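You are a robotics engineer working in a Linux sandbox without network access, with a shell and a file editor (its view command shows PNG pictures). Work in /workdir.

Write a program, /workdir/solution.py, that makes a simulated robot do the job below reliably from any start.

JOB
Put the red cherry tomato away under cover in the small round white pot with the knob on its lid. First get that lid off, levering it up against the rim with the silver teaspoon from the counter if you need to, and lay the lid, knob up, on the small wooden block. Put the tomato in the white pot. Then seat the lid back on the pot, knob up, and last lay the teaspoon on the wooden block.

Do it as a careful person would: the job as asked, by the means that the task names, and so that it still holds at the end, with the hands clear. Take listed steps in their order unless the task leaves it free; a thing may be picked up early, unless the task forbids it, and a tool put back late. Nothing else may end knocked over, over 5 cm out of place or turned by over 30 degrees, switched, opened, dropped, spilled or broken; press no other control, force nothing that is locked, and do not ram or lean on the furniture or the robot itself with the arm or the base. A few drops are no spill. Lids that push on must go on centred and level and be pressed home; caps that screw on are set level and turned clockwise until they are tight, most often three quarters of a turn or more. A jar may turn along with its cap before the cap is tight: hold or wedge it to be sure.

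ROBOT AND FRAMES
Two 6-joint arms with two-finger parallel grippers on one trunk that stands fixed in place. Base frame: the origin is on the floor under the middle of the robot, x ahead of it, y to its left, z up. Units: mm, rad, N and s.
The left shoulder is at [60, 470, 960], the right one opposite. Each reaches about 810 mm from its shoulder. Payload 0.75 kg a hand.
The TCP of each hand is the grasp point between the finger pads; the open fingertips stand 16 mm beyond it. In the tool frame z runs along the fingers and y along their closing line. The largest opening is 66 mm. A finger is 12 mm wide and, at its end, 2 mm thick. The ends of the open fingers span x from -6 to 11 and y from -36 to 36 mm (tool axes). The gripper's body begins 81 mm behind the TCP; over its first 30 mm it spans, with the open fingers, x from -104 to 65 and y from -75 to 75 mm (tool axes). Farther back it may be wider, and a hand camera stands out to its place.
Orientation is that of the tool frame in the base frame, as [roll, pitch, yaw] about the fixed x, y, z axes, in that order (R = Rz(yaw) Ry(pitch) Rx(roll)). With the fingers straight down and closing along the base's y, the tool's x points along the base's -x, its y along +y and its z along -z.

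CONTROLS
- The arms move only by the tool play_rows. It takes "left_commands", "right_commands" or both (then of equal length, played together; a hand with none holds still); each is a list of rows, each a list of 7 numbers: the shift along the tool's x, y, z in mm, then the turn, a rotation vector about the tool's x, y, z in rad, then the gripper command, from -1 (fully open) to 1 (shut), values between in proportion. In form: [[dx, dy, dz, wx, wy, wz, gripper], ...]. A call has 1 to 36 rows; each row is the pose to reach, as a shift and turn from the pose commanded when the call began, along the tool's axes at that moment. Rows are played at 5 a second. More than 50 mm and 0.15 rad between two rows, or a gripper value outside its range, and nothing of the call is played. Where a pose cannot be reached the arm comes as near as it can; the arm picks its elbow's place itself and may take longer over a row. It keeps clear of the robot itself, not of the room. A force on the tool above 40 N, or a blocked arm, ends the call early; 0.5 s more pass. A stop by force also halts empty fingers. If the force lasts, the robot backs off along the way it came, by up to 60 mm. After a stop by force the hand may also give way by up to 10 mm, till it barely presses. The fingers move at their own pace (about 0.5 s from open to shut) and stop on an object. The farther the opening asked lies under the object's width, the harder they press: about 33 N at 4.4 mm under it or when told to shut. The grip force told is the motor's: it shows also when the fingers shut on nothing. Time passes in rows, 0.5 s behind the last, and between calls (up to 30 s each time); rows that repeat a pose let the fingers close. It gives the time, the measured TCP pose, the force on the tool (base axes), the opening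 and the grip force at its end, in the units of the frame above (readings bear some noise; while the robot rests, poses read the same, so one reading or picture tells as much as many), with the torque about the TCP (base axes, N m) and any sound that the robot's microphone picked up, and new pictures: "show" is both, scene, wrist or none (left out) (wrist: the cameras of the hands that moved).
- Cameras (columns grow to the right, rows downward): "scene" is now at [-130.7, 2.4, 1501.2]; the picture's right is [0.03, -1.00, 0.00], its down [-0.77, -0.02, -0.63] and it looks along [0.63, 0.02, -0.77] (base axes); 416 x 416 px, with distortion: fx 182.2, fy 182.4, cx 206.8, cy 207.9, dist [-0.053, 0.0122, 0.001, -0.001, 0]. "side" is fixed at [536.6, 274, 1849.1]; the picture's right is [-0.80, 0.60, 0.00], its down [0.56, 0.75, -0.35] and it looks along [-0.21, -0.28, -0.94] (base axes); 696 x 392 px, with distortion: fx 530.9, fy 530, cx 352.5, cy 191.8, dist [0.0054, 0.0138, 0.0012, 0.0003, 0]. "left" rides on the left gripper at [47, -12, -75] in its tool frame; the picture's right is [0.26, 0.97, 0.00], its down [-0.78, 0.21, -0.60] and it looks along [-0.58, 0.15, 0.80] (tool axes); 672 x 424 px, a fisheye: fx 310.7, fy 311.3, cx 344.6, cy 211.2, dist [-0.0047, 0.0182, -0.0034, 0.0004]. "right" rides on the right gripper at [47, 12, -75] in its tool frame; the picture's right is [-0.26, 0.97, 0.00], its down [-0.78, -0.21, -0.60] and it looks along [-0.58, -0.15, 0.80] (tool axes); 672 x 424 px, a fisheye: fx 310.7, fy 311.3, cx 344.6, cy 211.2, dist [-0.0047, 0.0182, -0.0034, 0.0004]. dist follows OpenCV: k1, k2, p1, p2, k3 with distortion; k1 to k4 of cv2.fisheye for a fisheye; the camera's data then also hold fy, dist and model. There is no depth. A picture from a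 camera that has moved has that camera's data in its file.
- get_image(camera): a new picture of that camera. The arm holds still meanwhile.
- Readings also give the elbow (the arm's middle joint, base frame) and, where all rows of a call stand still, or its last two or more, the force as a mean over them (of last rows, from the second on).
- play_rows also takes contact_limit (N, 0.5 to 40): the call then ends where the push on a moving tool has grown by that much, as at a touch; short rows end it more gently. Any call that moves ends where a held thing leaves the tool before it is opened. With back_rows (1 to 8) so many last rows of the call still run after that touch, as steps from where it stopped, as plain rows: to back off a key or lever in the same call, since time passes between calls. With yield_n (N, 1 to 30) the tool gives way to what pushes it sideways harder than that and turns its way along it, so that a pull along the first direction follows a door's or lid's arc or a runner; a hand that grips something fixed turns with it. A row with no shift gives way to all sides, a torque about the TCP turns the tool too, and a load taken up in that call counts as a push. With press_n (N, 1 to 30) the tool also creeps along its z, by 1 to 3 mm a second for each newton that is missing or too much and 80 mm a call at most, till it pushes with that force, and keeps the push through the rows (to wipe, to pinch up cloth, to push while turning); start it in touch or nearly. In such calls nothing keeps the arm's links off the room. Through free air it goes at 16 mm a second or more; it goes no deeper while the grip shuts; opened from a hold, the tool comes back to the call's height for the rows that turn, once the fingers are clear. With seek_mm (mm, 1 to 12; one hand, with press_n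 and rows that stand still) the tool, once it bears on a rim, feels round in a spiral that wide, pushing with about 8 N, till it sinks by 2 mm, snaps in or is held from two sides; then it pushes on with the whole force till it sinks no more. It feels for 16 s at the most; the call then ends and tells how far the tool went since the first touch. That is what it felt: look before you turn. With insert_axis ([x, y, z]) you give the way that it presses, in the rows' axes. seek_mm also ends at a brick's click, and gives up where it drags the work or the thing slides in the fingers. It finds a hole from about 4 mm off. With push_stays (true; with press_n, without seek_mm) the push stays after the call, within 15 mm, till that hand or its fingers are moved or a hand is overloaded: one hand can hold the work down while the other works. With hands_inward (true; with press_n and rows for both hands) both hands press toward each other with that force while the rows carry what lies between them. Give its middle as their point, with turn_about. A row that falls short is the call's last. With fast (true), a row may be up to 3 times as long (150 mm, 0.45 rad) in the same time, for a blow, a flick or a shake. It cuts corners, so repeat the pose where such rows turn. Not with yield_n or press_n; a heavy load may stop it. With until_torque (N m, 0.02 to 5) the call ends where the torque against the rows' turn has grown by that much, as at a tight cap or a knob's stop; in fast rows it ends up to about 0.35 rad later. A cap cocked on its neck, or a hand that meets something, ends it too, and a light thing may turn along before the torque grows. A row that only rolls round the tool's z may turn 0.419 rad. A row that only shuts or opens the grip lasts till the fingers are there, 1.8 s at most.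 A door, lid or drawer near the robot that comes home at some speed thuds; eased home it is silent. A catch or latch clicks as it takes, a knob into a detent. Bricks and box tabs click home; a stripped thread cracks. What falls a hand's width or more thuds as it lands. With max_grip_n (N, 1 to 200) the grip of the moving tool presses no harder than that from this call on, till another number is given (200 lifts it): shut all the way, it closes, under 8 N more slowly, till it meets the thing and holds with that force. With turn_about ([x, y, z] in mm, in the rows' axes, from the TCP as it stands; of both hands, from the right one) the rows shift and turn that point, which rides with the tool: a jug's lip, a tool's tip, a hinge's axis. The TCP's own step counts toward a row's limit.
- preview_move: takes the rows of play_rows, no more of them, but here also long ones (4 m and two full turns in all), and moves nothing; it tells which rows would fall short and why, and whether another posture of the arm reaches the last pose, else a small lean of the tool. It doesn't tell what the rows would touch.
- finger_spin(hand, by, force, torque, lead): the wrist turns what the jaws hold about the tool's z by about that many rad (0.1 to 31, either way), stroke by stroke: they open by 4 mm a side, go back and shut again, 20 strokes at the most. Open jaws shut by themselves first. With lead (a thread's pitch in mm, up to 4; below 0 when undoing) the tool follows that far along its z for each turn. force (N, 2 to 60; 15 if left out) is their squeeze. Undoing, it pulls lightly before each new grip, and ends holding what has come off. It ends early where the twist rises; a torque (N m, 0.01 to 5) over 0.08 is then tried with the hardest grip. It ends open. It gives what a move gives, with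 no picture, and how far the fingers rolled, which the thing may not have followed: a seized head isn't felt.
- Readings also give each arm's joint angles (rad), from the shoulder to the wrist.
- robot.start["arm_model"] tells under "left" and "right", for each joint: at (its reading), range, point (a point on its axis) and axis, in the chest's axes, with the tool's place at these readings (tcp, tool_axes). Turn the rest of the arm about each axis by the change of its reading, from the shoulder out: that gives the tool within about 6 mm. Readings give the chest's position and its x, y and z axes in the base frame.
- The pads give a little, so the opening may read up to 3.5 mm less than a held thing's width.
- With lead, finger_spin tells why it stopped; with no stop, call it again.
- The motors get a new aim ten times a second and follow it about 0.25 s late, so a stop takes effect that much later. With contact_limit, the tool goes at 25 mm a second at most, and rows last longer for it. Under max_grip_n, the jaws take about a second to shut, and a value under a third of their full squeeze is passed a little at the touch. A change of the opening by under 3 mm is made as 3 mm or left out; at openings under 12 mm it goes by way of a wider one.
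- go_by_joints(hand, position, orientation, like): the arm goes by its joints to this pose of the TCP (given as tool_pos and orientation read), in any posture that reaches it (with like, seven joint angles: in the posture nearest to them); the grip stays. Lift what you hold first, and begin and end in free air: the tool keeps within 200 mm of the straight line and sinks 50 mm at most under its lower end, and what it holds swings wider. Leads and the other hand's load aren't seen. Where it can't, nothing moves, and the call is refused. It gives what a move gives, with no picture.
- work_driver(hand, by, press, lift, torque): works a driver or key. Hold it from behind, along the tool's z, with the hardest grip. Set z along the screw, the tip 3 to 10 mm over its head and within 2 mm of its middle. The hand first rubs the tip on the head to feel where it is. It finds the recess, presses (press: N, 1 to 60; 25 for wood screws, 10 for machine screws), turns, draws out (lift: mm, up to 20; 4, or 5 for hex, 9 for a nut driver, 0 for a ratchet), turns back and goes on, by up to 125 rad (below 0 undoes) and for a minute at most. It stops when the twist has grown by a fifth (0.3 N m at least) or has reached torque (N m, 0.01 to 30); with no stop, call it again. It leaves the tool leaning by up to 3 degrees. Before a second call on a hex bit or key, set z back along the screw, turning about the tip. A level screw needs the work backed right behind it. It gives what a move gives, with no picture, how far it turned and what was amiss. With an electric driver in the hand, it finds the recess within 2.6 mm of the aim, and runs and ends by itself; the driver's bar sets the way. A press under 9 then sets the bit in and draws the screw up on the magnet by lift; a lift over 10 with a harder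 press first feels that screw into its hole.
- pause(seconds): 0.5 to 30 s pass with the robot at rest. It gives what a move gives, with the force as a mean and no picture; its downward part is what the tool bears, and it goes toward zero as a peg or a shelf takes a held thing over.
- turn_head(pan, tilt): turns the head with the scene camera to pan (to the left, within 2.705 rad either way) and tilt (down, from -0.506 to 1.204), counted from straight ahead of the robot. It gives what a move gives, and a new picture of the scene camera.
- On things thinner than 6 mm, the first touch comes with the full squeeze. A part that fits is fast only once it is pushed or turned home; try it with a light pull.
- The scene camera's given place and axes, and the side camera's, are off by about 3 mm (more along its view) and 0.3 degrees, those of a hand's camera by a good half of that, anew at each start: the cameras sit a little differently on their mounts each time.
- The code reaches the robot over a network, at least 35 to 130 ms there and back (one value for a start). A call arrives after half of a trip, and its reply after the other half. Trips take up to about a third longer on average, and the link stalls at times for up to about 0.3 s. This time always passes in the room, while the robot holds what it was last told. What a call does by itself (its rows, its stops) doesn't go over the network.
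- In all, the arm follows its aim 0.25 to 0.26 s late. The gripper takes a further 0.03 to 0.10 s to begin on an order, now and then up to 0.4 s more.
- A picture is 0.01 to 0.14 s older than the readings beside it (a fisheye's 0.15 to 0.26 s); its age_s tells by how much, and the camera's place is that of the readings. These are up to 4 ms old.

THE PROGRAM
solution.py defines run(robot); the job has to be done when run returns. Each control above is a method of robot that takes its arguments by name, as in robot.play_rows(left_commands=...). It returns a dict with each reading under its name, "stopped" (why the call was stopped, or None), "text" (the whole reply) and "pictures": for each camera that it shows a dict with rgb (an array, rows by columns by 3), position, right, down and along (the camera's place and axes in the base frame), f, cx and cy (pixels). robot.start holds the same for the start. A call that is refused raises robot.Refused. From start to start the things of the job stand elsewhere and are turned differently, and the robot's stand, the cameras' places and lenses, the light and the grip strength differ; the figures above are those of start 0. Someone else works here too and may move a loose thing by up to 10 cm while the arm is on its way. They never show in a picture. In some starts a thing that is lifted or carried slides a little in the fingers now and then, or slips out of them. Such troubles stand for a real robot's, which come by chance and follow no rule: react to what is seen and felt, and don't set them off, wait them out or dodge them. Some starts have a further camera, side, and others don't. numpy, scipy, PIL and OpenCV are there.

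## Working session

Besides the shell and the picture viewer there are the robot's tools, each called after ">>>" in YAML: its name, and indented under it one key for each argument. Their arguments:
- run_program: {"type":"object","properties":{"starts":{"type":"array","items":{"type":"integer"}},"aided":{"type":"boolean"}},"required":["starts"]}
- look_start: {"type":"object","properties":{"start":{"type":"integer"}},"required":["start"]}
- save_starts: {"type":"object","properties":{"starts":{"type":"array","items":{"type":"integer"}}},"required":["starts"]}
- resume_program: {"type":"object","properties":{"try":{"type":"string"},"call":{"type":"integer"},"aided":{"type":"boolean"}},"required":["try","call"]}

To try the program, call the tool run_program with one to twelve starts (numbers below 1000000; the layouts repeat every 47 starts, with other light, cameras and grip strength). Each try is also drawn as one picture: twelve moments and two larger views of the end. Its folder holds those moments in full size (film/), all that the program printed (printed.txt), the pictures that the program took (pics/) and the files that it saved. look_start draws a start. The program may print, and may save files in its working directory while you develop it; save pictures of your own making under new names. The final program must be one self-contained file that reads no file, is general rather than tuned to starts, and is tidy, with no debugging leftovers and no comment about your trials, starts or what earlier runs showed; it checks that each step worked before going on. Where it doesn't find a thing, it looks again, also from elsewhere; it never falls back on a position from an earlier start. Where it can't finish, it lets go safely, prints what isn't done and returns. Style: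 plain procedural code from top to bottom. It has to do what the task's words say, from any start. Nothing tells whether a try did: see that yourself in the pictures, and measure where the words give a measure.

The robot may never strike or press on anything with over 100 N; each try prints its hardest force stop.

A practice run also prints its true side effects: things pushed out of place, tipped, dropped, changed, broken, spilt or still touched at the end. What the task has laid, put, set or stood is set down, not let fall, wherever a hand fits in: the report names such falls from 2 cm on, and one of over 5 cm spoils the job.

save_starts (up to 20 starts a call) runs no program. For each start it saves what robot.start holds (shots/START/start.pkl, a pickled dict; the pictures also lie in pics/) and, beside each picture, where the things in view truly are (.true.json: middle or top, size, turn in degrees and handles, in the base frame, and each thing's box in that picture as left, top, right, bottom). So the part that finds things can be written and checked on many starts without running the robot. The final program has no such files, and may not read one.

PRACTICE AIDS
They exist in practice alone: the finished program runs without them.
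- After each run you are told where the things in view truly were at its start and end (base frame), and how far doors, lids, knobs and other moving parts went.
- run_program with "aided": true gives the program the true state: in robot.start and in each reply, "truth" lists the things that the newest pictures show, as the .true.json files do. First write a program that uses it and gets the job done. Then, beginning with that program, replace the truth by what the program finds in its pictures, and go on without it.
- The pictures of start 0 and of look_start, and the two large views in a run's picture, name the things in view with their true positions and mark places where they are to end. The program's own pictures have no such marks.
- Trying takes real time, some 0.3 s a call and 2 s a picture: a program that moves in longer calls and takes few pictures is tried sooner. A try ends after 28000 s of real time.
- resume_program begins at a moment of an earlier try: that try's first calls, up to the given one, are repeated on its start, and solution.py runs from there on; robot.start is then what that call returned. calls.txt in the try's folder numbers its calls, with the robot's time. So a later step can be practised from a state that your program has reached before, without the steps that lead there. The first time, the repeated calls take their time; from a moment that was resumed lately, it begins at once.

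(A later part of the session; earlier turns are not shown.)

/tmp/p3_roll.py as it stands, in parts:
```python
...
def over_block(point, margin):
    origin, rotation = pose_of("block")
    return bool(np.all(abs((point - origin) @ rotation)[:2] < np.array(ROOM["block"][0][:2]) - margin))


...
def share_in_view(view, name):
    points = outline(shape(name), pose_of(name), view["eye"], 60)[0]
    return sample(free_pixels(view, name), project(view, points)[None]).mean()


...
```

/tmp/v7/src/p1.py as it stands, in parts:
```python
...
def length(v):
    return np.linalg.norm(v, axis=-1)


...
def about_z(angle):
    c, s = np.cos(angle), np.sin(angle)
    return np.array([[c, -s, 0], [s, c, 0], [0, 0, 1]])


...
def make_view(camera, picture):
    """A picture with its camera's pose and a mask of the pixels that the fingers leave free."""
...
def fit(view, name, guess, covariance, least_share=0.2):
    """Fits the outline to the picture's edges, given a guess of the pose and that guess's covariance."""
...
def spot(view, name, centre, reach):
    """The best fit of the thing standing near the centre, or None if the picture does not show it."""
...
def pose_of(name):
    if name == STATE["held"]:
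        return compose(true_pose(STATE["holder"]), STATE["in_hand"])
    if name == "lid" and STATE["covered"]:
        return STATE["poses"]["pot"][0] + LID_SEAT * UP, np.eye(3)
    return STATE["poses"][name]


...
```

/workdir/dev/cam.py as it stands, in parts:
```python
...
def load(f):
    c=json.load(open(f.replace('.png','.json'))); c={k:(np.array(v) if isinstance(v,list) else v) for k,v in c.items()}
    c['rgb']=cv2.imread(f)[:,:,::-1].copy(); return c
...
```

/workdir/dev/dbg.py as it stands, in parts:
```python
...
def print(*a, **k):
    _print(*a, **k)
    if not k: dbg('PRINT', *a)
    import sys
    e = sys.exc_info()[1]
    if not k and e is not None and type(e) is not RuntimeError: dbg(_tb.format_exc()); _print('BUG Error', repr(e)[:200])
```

```bash
cd /workdir; n=$(grep -n "PICK_UP spoon" runs/024_start24/dbg.txt | head -1| cut -d: -f1); tail -n +$n runs/024_start24/dbg.txt | grep -v "  move \|   pot \|   lid  \|  block \|RECOVER\|PICK_UP\|fingers [a-z]* [23]\|STOPPED\|TOUCH" | cut -c1-150 | head -100
```

```text
[ 72] CHOOSE spoon block 2.09 left lean 30 world 30 pad [0. 0. 3.] q [-1.02  1.05  0.53  0.51  1.42 -1.34]
[ 75] VIEW 28 left [ 372.8   -8.4 1000.3] lean 30
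[ 76] VIEW 29 scene
[ 76] PRINT laying the teaspoon on the block: the spoon is not where it was
[ 79] VIEWS_AROUND
[ 82] VIEW 30 scene
[ 83] VIEW 31 left [ 292.5  452.3 1155.3] lean 1
[ 85] VIEW 32 left [ 598.3  200.  1073.1] lean 30
[ 86] VIEW 33 left [ 598.1  200.3 1072.6] lean 29
[ 88] VIEW 34 left [ 539.8  311.3 1062.4] lean 0
[ 90] VIEW 35 left [ 443.1  351.3 1130.1] lean 0
[ 92] VIEW 36 left [ 352.8  197.3 1131. ] lean 0
[ 94] VIEW 37 left [ 242.3  114.5 1130.8] lean 0
[ 98] VIEW 38 right [ 442.3 -352.3 1131.4] lean 0
[100] VIEW 39 right [ 352.8 -197.  1131.3] lean 0
[102] VIEW 40 right [ 240.8 -114.  1131. ] lean 0
[102]    spoon  q0.76 s1.00 at [538.6 338.7 954.4] err [ 53.6 233.7  39.9] -81deg 
[102] CHOOSE spoon block 0.16 left lean 0 world 0 pad [0. 0. 0.] q [-0.27  0.71  0.94  0.    1.5   0.83]
[107] VIEW 41 left [ 522.9  369.5 1071.3] lean 0
[108] VIEW 42 scene
[108]    spoon  q0.73 s1.00 at [536.5 337.8 954.4] err [ 51.5 232.8  39.9] -80deg 
[110] VIEW 43 left [ 538.   337.3 1007.3] lean 0
[111] VIEW 44 scene
[111]    spoon  q0.80 s1.00 at [535.  337.7 954.4] err [ 50.  232.7  39.9] -79deg 
[113]   fingers left 0 -> 0.0 f 6.0
[113] PRINT laying the teaspoon on the block: the fingers have missed the spoon
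[117] VIEWS_AROUND
[120] VIEW 45 scene
[121] VIEW 46 left [ 293.5  452.  1154.2] lean 1
[123] VIEW 47 left [ 599.   199.1 1073.9] lean 30
[124] VIEW 48 left [ 598.8  199.1 1073.5] lean 29
[126] VIEW 49 left [ 530.4  323.5 1063.1] lean 0
[128] VIEW 50 left [ 442.7  352.4 1129.6] lean 0
[130] VIEW 51 left [ 351.7  198.9 1130.8] lean 0
[132] VIEW 52 left [ 241.2  114.4 1130.2] lean 0
[136] VIEW 53 right [ 442.4 -350.8 1131.6] lean 0
[138] VIEW 54 right [ 352.3 -197.1 1130.7] lean 0
[140] VIEW 55 right [ 241.6 -114.6 1130.3] lean 0
[140] FALLEN spoon 2.58 (array([487., 102., 915.]), 2, 'err [ 1.7 -2.8  0.9] 0deg', 0)
[140] CHOOSE spoon block 0.81 left lean 10 world 10 pad [0. 0. 1.] q [-0.77  0.92  0.7   0.16  1.44  2.03]
[146] VIEW 56 left [ 485.7  119.4 1026.5] lean 10
[146]    spoon  q0.99 s0.96 at [488.6 101.7 915. ] err [ 3.6 -3.3  0.5] -0deg 
[148] VIEW 57 left [477.6  98.5 966.9] lean 10
[148]    spoon  q0.97 s0.79 at [487.5 102.3 915. ] err [ 2.5 -2.7  0.5] -0deg 
[150]   fingers left 0 -> 9.9 f 23.2
[151] PRINT laying the teaspoon on the block: the left arm was stopped: stopped in row 7 (left hand): the held thing left the tool; the commanded pose
[155] VIEWS_AROUND
[159] VIEW 58 scene
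[160] VIEW 59 left [ 293.2  451.  1155.3] lean 1
[162] VIEW 60 left [ 600.2  198.1 1074.8] lean 30
[163] VIEW 61 left [ 600.7  199.  1074.3] lean 30
[165] VIEW 62 left [ 538.9  309.4 1062.2] lean 0
[167] VIEW 63 left [ 442.9  351.  1130.2] lean 0
[169] VIEW 64 left [ 351.1  197.3 1131.3] lean 0
[171] VIEW 65 left [ 240.6  114.6 1131.5] lean 0
[175] VIEW 66 right [ 441.9 -351.2 1130.7] lean 0
[177] VIEW 67 right [ 352.5 -197.2 1131.5] lean 0
[179] VIEW 68 right [ 241.8 -114.1 1130.4] lean 0
[179]    spoon  q0.73 s1.00 at [537.6 337.6 954.3] err [ 30.6 228.6  39.8] -82deg 
[179] CHOOSE spoon block 0.30 left lean 0 world 0 pad [0. 0. 0.] q [-0.27  0.69  0.96  0.    1.49 -2.31]
[185] VIEW 69 left [ 545.1  308.3 1066.2] lean 0
[186] VIEW 70 scene
[186]    spoon  q0.76 s1.00 at [537.8 337.6 954.3] err [ 30.8 228.6  39.8] -82deg REJECTED
[186]    spoon  q0.76 s1.00 at [528.8 338.9 954.3] err [ 21.8 229.9  39.8] 103deg 
[186] CHOOSE spoon block 0.14 left lean 0 world 0 pad [0. 0. 0.] q [-0.28  0.67  1.    0.    1.47  0.73]
[190] VIEW 71 left [ 511.5  367.8 1071.4] lean 0
[191] VIEW 72 scene
[191]    spoon  q0.70 s1.00 at [528.9 339.  954.3] err [ 21.9 230.   39.8] 104deg 
[193] VIEW 73 left [ 530.   337.5 1007.2] lean 0
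[194] VIEW 74 scene
[194]    spoon  q0.82 s1.00 at [528.9 339.1 954.3] err [ 21.9 230.1  39.8] 103deg 
[196]   fingers left 0 -> 0.0 f 12.4
[196] PRINT laying the teaspoon on the block: the fingers have missed the spoon
[200] VIEWS_AROUND
[203] VIEW 75 scene
[204] VIEW 76 left [ 293.3  452.4 1154.8] lean 1
[206] VIEW 77 left [ 599.9  197.7 1073.5] lean 30
[207] VIEW 78 left [ 599.5  196.9 1072.7] lean 29
[209] VIEW 79 left [ 538.   309.9 1063. ] lean 0
[211] VIEW 80 left [ 443.5  352.3 1129.1] lean 0
[213] VIEW 81 left [ 351.8  198.3 1130.4] lean 0
[215] VIEW 82 left [ 242.6  114.4 1130.2] lean 0
[219] VIEW 83 right [ 442.3 -351.3 1130.6] lean 0
[221] VIEW 84 right [ 352.8 -197.7 1130.6] lean 0
[223] VIEW 85 right [ 241.5 -113.7 1130.3] lean 0
[223]    spoon  q0.74 s1.00 at [539.5 339.8 954.2] err [ 32.5 230.8  39.7] -81deg 
[223] CHOOSE spoon block 1.15 left lean 0 world 0 pad [0. 0. 0.] q [-0.27  0.71  0.93 -0.    1.5   0.81]
[228] VIEW 86 left [ 522.7  371.1 1071.5] lean 0
[229] VIEW 87 scene
[229]    spoon  q0.73 s1.00 at [537.2 338.6 954.3] err [ 30.2 229.6  39.8] -80deg 
[231] VIEW 88 left [ 538.6  335.7 1007.4] lean 0
[232] VIEW 89 scene
[232]    spoon  q0.81 s1.00 at [537.1 338.7 954.3] err [ 30.1 229.7  39.8] -80deg REJECTED
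[232]    spoon  q0.81 s1.00 at [529.5 338.1 954.3] err [ 22.5 229.1  39.8] 103deg 
[232] CHOOSE spoon block 1.14 left lean 0 world 0 pad [0. 0. 0.] q [-0.28  0.67  0.99  0.    1.48  0.74]
[235] VIEW 90 left [ 511.   368.2 1070.5] lean 0
[236] VIEW 91 scene
[236]    spoon  q0.72 s1.00 at [529.4 338.4 954.3] err [ 22.4 229.4  39.8] 103deg 
[238] VIEW 92 left [ 531.2  336.8 1007.8] lean 0
[239] VIEW 93 scene
```

```bash
cd /workdir; python3 dev/sheet.py - /tmp/a.png 3 0.9 024_start24:28,30,36,40,41,42; python3 - <<'E'
import pickle,cv2
D=pickle.load(open('/workdir/runs/024_start24/log.pkl','rb'))
a=[]
for i,(x,y,w) in ((42,(90,130,110)),(40,(470,60,200))):
    im=cv2.imdecode(D['views'][i]['png'],1)[:,:,::-1]
    print(im.shape, [ (n,p.mean(0)) for n,p,ok in D['views'][i]['fits']])
E
```

```text
(416, 416, 3) [('pot', array([211.2221 , 204.43213], dtype=float32)), ('spoon', array([181.02046, 199.9669 ], dtype=float32)), ('block', array([183.5554 , 206.77158], dtype=float32))]
(424, 672, 3) [('pot', array([326.53412, 345.21518], dtype=float32)), ('block', array([389.0252 , 354.43414], dtype=float32)), ('spoon', array([385.30508, 372.3886 ], dtype=float32))]
```

View /tmp/a.png

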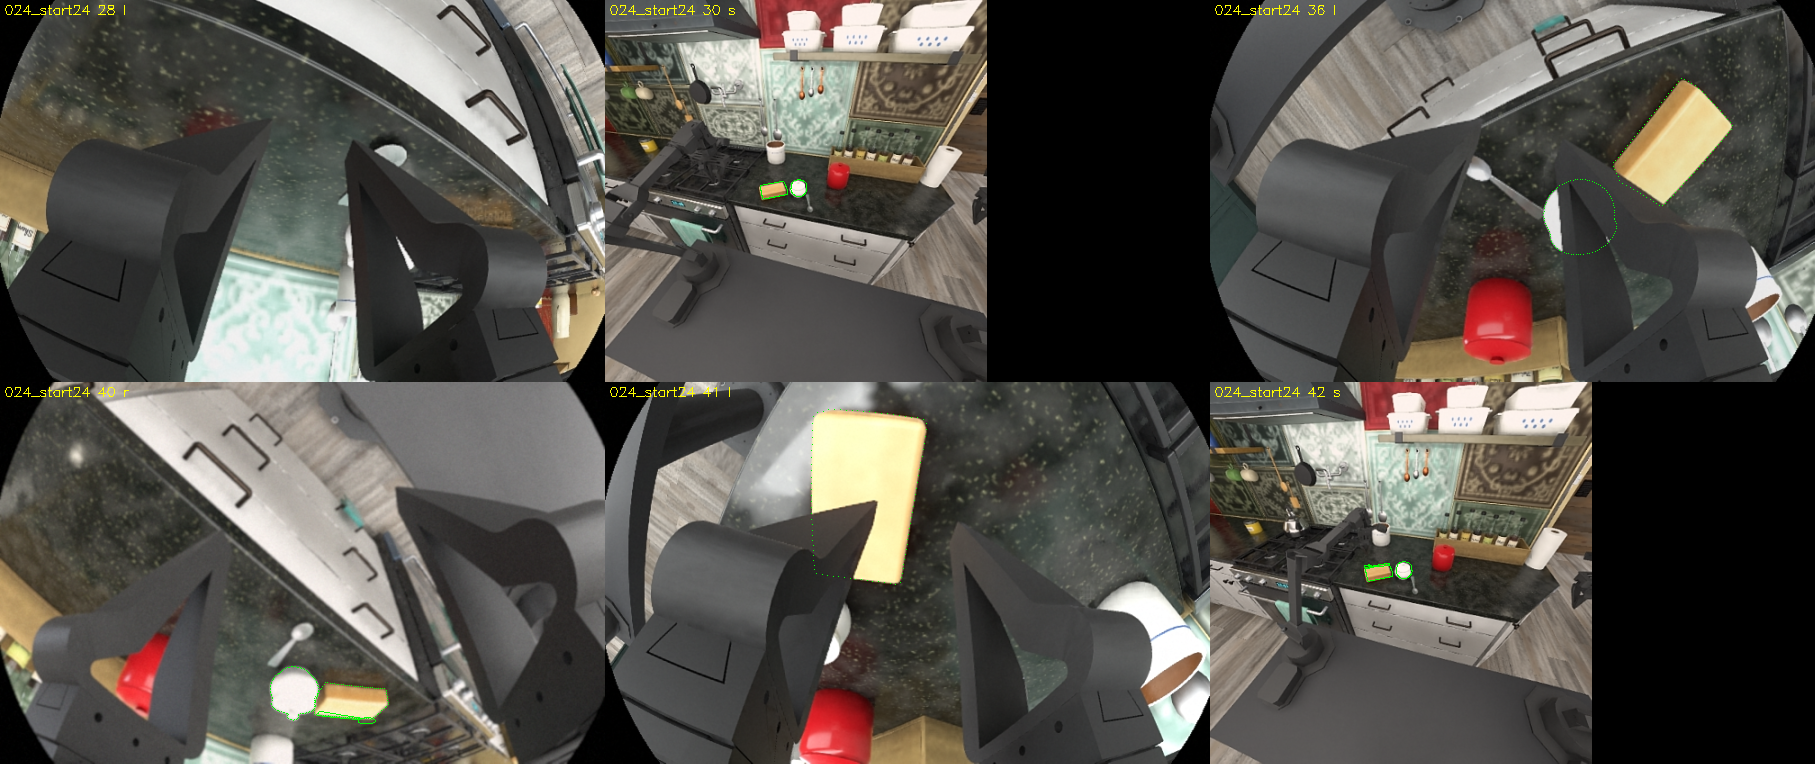

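```bash
cd /workdir; cat > dev/spoonq.py <<'E'
import pickle, glob, sys, types, numpy as np, cv2
G=types.ModuleType('g'); exec(''.join(open(f'/workdir/src/{p}.py').read() for p in ('p1','p2','p3')),G.__dict__); S=G.STATE
old=G.likeness
def lin(k,t=None):
    def f(view,name):
        if name!='spoon': return old(view,name)
        r,g,b=np.moveaxis(view['colour'],2,0)
        return (r+g+b)/3-k*((g-b) if t is None else np.maximum(0,g-b-t))
    return f
V={'now':old,'1.5':lin(1.5),'2':lin(2),'2.5':lin(2.5),'3':lin(3),'2.5/0':lin(2.5,0),'3/5':lin(3,5),'4/10':lin(4,10)}
res={}
for d in sorted(glob.glob('/workdir/runs/01[18]_start*')+glob.glob('/workdir/runs/02[34]_start*')):
    try: D=pickle.load(open(d+'/log.pkl','rb'))
    except Exception: continue
    nf=0
    for i,v in enumerate(D['views']):
        t=v['truth'].get('teaspoon'); st=D['views'][min(i+1,len(D['views'])-1)]['state']
        if not t or 8<t.get('tilt',0)<172: continue
        S.clear(); S.update(front=0,least_bend=.42); S.update(v['state']); S['offsets']=st['offsets']
        view=G.make_view(v['camera'],{**v['pic'],'rgb':cv2.imdecode(v['png'],1)})
        pose=(np.array(t['centre'])-[0,0,3.5],G.about_z(np.radians(t['yaw'])))
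        held=S['held']=='spoon'
        if 'block' in S['poses'] and nf<2 and not S['held'] and G.length(pose[0]-S['poses']['block'][0])>150 and G.length(view['eye']-S['poses']['block'][0])>300 and G.share_in_view(view,'block')>.9:
            row=[]; nf+=1
            for n,f in V.items():
                G.likeness=f; r=G.spot(view,'spoon',S['poses']['block'][0]+[0,0,40],(70,70))
                row.append(r['quality'] if r and G.over_block(r['pose'][0],0) else 0)
            res.setdefault('FALSE',[]).append(row)
        if held: pose=G.pose_of('spoon')
        elif 'spoon' in S['poses'] and G.length(S['poses']['spoon'][0]-pose[0])<15 and 'spoon' in st['poses'] and G.length(st['poses']['spoon'][0]-pose[0])<15: pose=st['poses']['spoon']
        if v['camera']!='scene' and G.length(pose[0]-view['eye'])>260: continue
        kind=('held' if held else 'block' if pose[0][2]>940 else 'counter')+' '+('scene' if v['camera']=='scene' else 'hand')
        if held: kind+=' over' if G.length((pose[0]-S['poses']['block'][0])[:2])<70 else ''
        row=[]
        for n,f in V.items():
            G.likeness=f; r=G.fit(view,'spoon',pose,np.diag([6,6,4,.03,.03,.1])**2,least_share=.4)
            row.append(r['quality'] if r else np.nan)
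        if not np.isnan(row).any(): res.setdefault(kind,[]).append(row)
print(list(V))
for k,r in sorted(res.items()):
    print(k,len(r))
    for p in ((100,90,50) if k=='FALSE' else (3,10,50)): print('   ',p,np.percentile(r,p,axis=0).round(2))
E
time python3 dev/spoonq.py
```

```text
['now', '1.5', '2', '2.5', '3', '2.5/0', '3/5', '4/10']
FALSE 20
    100 [0.64 0.94 0.95 0.94 0.92 0.94 0.92 0.73]
    90 [0.6  0.9  0.89 0.87 0.76 0.87 0.76 0.62]
    50 [0.   0.65 0.6  0.6  0.6  0.6  0.57 0.  ]
block hand 82
    3 [0.17 0.15 0.13 0.14 0.16 0.14 0.14 0.17]
    10 [0.76 0.64 0.7  0.78 0.78 0.78 0.78 0.71]
    50 [0.94 0.9  0.91 0.94 0.94 0.93 0.94 0.95]
block scene 22
    3 [0.85 0.48 0.53 0.54 0.58 0.54 0.58 0.62]
    10 [0.92 0.55 0.59 0.57 0.59 0.57 0.59 0.63]
    50 [0.94 0.59 0.64 0.61 0.62 0.61 0.64 0.72]
counter hand 345
    3 [0.59 0.59 0.61 0.6  0.62 0.59 0.57 0.59]
    10 [0.84 0.84 0.84 0.84 0.84 0.84 0.84 0.84]
    50 [0.96 0.96 0.96 0.96 0.96 0.96 0.96 0.96]
counter scene 118
    3 [0.79 0.77 0.76 0.77 0.77 0.77 0.76 0.79]
    10 [0.88 0.88 0.88 0.88 0.88 0.88 0.88 0.88]
    50 [0.97 0.97 0.97 0.97 0.97 0.97 0.97 0.97]
held hand 135
    3 [0.27 0.23 0.25 0.29 0.33 0.3  0.28 0.27]
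    10 [0.71 0.72 0.73 0.73 0.72 0.71 0.73 0.72]
    50 [0.9 0.9 0.9 0.9 0.9 0.9 0.9 0.9]
held hand over 54
    3 [0.73 0.73 0.76 0.77 0.76 0.75 0.75 0.75]
    10 [0.78 0.77 0.79 0.82 0.8  0.81 0.81 0.82]
    50 [0.91 0.86 0.89 0.9  0.91 0.9  0.91 0.92]
held scene over 1
    3 [0.52 0.42 0.53 0.61 0.74 0.6  0.7  0.73]
    10 [0.52 0.42 0.53 0.61 0.74 0.6  0.7  0.73]
    50 [0.52 0.42 0.53 0.61 0.74 0.6  0.7  0.73]
real	2m8.205s
user	2m7.144s
sys	0m0.590s
```

```bash
cd /workdir; n=$(grep -n "PICK_UP spoon" runs/024_start20/dbg.txt | head -1| cut -d: -f1); tail -n +$n runs/024_start20/dbg.txt | grep -v "   pot \|   lid  \|RECOVER\|PICK_UP\|STOPPED\|TOUCH" | cut -c1-165 | head -75
```

```text
[ 72] CHOOSE spoon block 0.22 left lean 0 world 0 pad [0. 0. 0.] q [-0.48  0.22  1.64  0.    1.28 -1.16]
[ 73]   fingers left 30 -> 30.4 f 0.1
[ 74]   move left n18 to [ 346.5  283.  1072. ] e [-0.9 -0.7  1.5] dq [-2 -5  1 -2 -1  1] s [ 1  1 -1 -1  1 -1] F [-12.   7. -10.]
[ 75] VIEW 28 left [ 345.6  282.3 1073.5] lean 0
[ 75]    block  q0.92 s0.52 at [422.  306.2 914.6] err [-2.9  7.2 -0.4] 0deg 
[ 76] VIEW 29 scene
[ 76]    spoon  q0.67 s1.00 at [374.2 305.3 955. ] err [ 16.2 269.3  40.5] 48deg 
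[ 76]    block  q0.87 s0.66 at [422.4 305.6 914.6] err [-2.6  6.6 -0.4] 0deg 
[ 77]   move left n4 to [ 375.7  306.6 1007. ] e [0.2 1.1 3.3] dq [ 1 -6 -4  3  5  2] s [ 1  1  1  1 -1  1] F [ 0. -1.  7.]
[ 78] VIEW 30 left [ 375.9  307.7 1010.3] lean 0
[ 78]    block  q0.90 s0.56 at [422.3 305.5 914.6] err [-2.6  6.5 -0.4] 0deg 
[ 79] VIEW 31 scene
[ 79]    spoon  q0.68 s1.00 at [374.3 305.1 955. ] err [ 16.3 269.1  40.5] 48deg 
[ 79]    block  q0.84 s0.66 at [422.8 305.1 914.6] err [-2.2  6.  -0.4] 0deg 
[ 80]   move left n8 to [375.8 306.4 968. ] e [1.8 0.4 3. ] dq [ 2 -3 -7  3  2  2] s [ 1  1  1 -1 -1  1] F [ 4. -1. 12.]
[ 81]   fingers left 0 -> 0.0 f 18.0
[ 81] PRINT laying the teaspoon on the block: the fingers have missed the spoon
[ 82]   fingers left 20 -> 20.0 f 0.1
[ 83]   move left n6 to [ 377.7  307.3 1006.3] e [ 0.2  0.3 -0.4] dq [1 1 0 0 0 0] s [ 1 -1 -1 -1  1  1] F [ -1.   1. -11.]
[ 85] VIEWS_AROUND
[ 86]   move left n12 to [ 290.   451.2 1155. ] e [ 0.1  0.1 -0.2] dq [ 1  2 -1 -1  1  2] s [ 1 -1 -1  1  1  1] F [  2.  -1. -10.]
[ 88] VIEW 32 scene
[ 88]    block  q0.99 s0.91 at [423.6 304.3 914.6] err [-15.4  17.2  -0.4] -5deg 
[ 88]    spoon  q0.98 s1.00 at [364.3  33.1 915. ] err [ 6.3 -2.9  0.5] 0deg 
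[ 88] CHOOSE spoon block 0.34 left lean 0 world 0 pad [0. 0. 0.] q [-0.97  0.86  0.8   0.    1.48  2.33]
[ 89]   fingers left 30 -> 30.1 f 0.0
[ 91]   move left n34 to [ 385.6   45.  1021.3] e [ 0.5 -0.4 -1.2] dq [ 0  7 -8  0  4 -1] s [-1  1 -1 -1  1  1] F [-20.  26. -12.]
[ 92] VIEW 33 left [ 386.1   44.6 1020.1] lean 0
[ 92]    spoon  q0.96 s1.00 at [357.4  39.  914.8] err [-0.6  3.   0.3] 0deg 
[ 93]   move left n5 to [356.5  39.4 966.8] e [ 0.5 -0.4 -0.7] dq [ 0  0  2  2 -5  3] s [-1 -1  1  1 -1 -1] F [ 17. -26.   5.]
[ 94] VIEW 34 left [357.   39.  966.1] lean 0
[ 94]    spoon  q0.95 s0.74 at [358.6  39.1 914.8] err [0.6 3.1 0.3] 0deg 
[ 95]   move left n7 to [356.6  39.4 927.8] e [-0.5 -1.3  3.2] dq [-2 -4 -3  0  1 -2] s [-1  1  1 -1 -1 -1] F [  9. -13.  17.]
[ 96]   fingers left 0 -> 9.7 f 23.1
[ 97]   move left n5 to [355.8  37.7 955.4] e [-0.3  0.5 -2.2] dq [ 0  0  8  0 -5 -2] s [-1 -1 -1 -1  1 -1] F [ 0.  1. -9.]
[ 98] VIEW 35 left [355.4  38.2 953.2] lean 0
[ 98]    HOLD spoon q0.90 s0.42 grip pt [ 2.5 -0.2 13.1] up [ 0.001  0.003 -1.   ] tilt 0.2 at [357.9  37.9 938.2] err [0.9 2.9 0.7] 1deg w 9.7
[ 98] LINE_UP spoon block
[ 99] VIEW 36 left [355.4  38.2 953.2] lean 0
[101]   move left n46 to [445.6 277.2 991.7] e [ 0.9 -0.4  0.8] dq [ 1  3 -6 -1  3  0] s [ 1  1  1 -1 -1 -1] F [ 2. -1.  8.]
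[102] VIEW 37 left [446.4 276.7 992.4] lean 0
[102]    HOLD spoon q0.84 s0.39 grip pt [ 7.4  1.2 14.7] up [-0.02   0.012 -1.   ] tilt 1.3 at [439.6 273.5 975.7] err [-1.3  5.5  1.2] tt2 1deg w 9.2
[102]    block  q0.86 s0.34 at [423.5 304.4 914.6] err [-15.4  17.3  -0.4] -5deg REJECTED
[103] VIEW 38 scene
[103]    block  q0.91 s0.83 at [424.2 303.8 914.6] err [-14.8  16.7  -0.4] -5deg 
[104]   move left n2 to [430.8 306.7 993.4] e [ 0.4 -0.5 -0.9] dq [-2  2  0  3 -2  0] s [ 1 -1  1  1 -1  1] F [18. -9.  3.]
[105] VIEW 39 left [431.3 306.1 992.6] lean 2
[105]    HOLD spoon q0.83 s0.39 grip pt [ 7.7  1.7 14.5] up [-0.023  0.015 -1.   ] tilt 0.2 at [424.1 303.5 976. ] err [-0.9  4.5  2.5] tt2 0deg w 9.2
[105]    block  q0.84 s0.28 at [424.2 303.8 914.6] err [-14.8  16.7  -0.4] -5deg REJECTED
[105] SET_DOWN
[106]   move left n5 to [431.4 306.4 967.2] e [2.1 0.6 5.3] dq [  2  -5 -12   3   7   4] s [ 1  1  1  1 -1 -1] F [10. -4. 18.]
[107]   fingers left 30 -> 29.3 f 0.1
[108]   move left n5 to [432.7 306.8 997.4] e [-0.1 -0.2 -0.4] dq [-1 -3  6  1 -8 -4] s [-1 -1 -1  1  1 -1] F [ -1.   0. -10.]
[109]   move left n4 to [ 400.9  283.7 1071.2] e [0.3 0.  0.8] dq [ 0  1 -4  2  3 -2] s [-1 -1 -1  1  1 -1] F [ 2.  0. -9.]
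[110] VIEW 40 left [ 401.2  283.7 1072. ] lean 2
[110]    spoon  q0.88 s0.91 at [431.  298.4 955. ] err [0.  3.4 0.5] 0deg 
[110]    block  q0.93 s0.69 at [441.9 288.3 915. ] err [-2.   6.3 -0. ] 0deg 
[110] PRINT laying the teaspoon on the block: the spoon does not lie well on the block
[111]   move left n6 to [ 399.7  285.2 1106.4] e [ 0.8 -1.  -0.4] dq [-1  0  2 -1 -7  0] s [-1  1 -1  1  1  1] F [-16.   9. -12.]
[113] CHOOSE spoon block 0.22 left lean 0 world 0 pad [0. 0. 0.] q [-0.43  0.39  1.42 -0.    1.33 -1.02]
[114]   fingers left 30 -> 30.2 f 0.0
[115]   move left n2 to [ 399.8  281.3 1072. ] e [0.7 0.2 1. ] dq [ 2  2 -6 -2  4  2] s [ 1 -1  1 -1 -1  1] F [16. -9.  9.]
[116] VIEW 41 left [ 400.4  281.5 1073.1] lean 0
[116]    spoon  q0.82 s1.00 at [428.7 300.9 955. ] err [-2.3  6.   0.5] 0deg 
[116]    block  q0.93 s0.67 at [442.1 288.3 915. ] err [-1.9  6.3 -0. ] 0deg 
[117]   move left n4 to [ 430.3  301.1 1007. ] e [2.1 0.  1. ] dq [ 2  1 -5  0 -3  5] s [ 1  1  1  1 -1  1] F [0. 0. 5.]
[118] VIEW 42 left [ 432.3  301.1 1008. ] lean 0
[118]    spoon  q0.90 s0.77 at [428.  300.1 955. ] err [-3.   5.1  0.5] 0deg 
[118]    block  q0.88 s0.39 at [441.6 287.3 914.9] err [-2.4  5.3 -0.1] 0deg 
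[119]   move left n8 to [429.7 301.3 968.1] e [1.9 0.2 4.3] dq [  2  -2 -12   1   8   5] s [-1  1  1  1 -1 -1] F [ 9. -5. 17.]
[120]   fingers left 0 -> 9.9 f 22.8
[121]   move left n5 to [431.7 301.6 997.9] e [-0.8 -0.5 -0.8] dq [-2 -1  3  0 -2 -3] s [-1 -1 -1  1  1 -1] F [ -2.  -0. -10.]
[122] VIEW 43 left [430.9 301.1 997.2] lean 0
[122]    HOLD spoon q0.87 s0.44 grip pt [ 3.   1.7 15.9] up [ 0.011 -0.016 -1.   ] tilt 1.1 at [427.6 300.8 979.2] err [-2.4  5.8 -0.3] -0deg w 9.9
[122] LINE_UP spoon block
```

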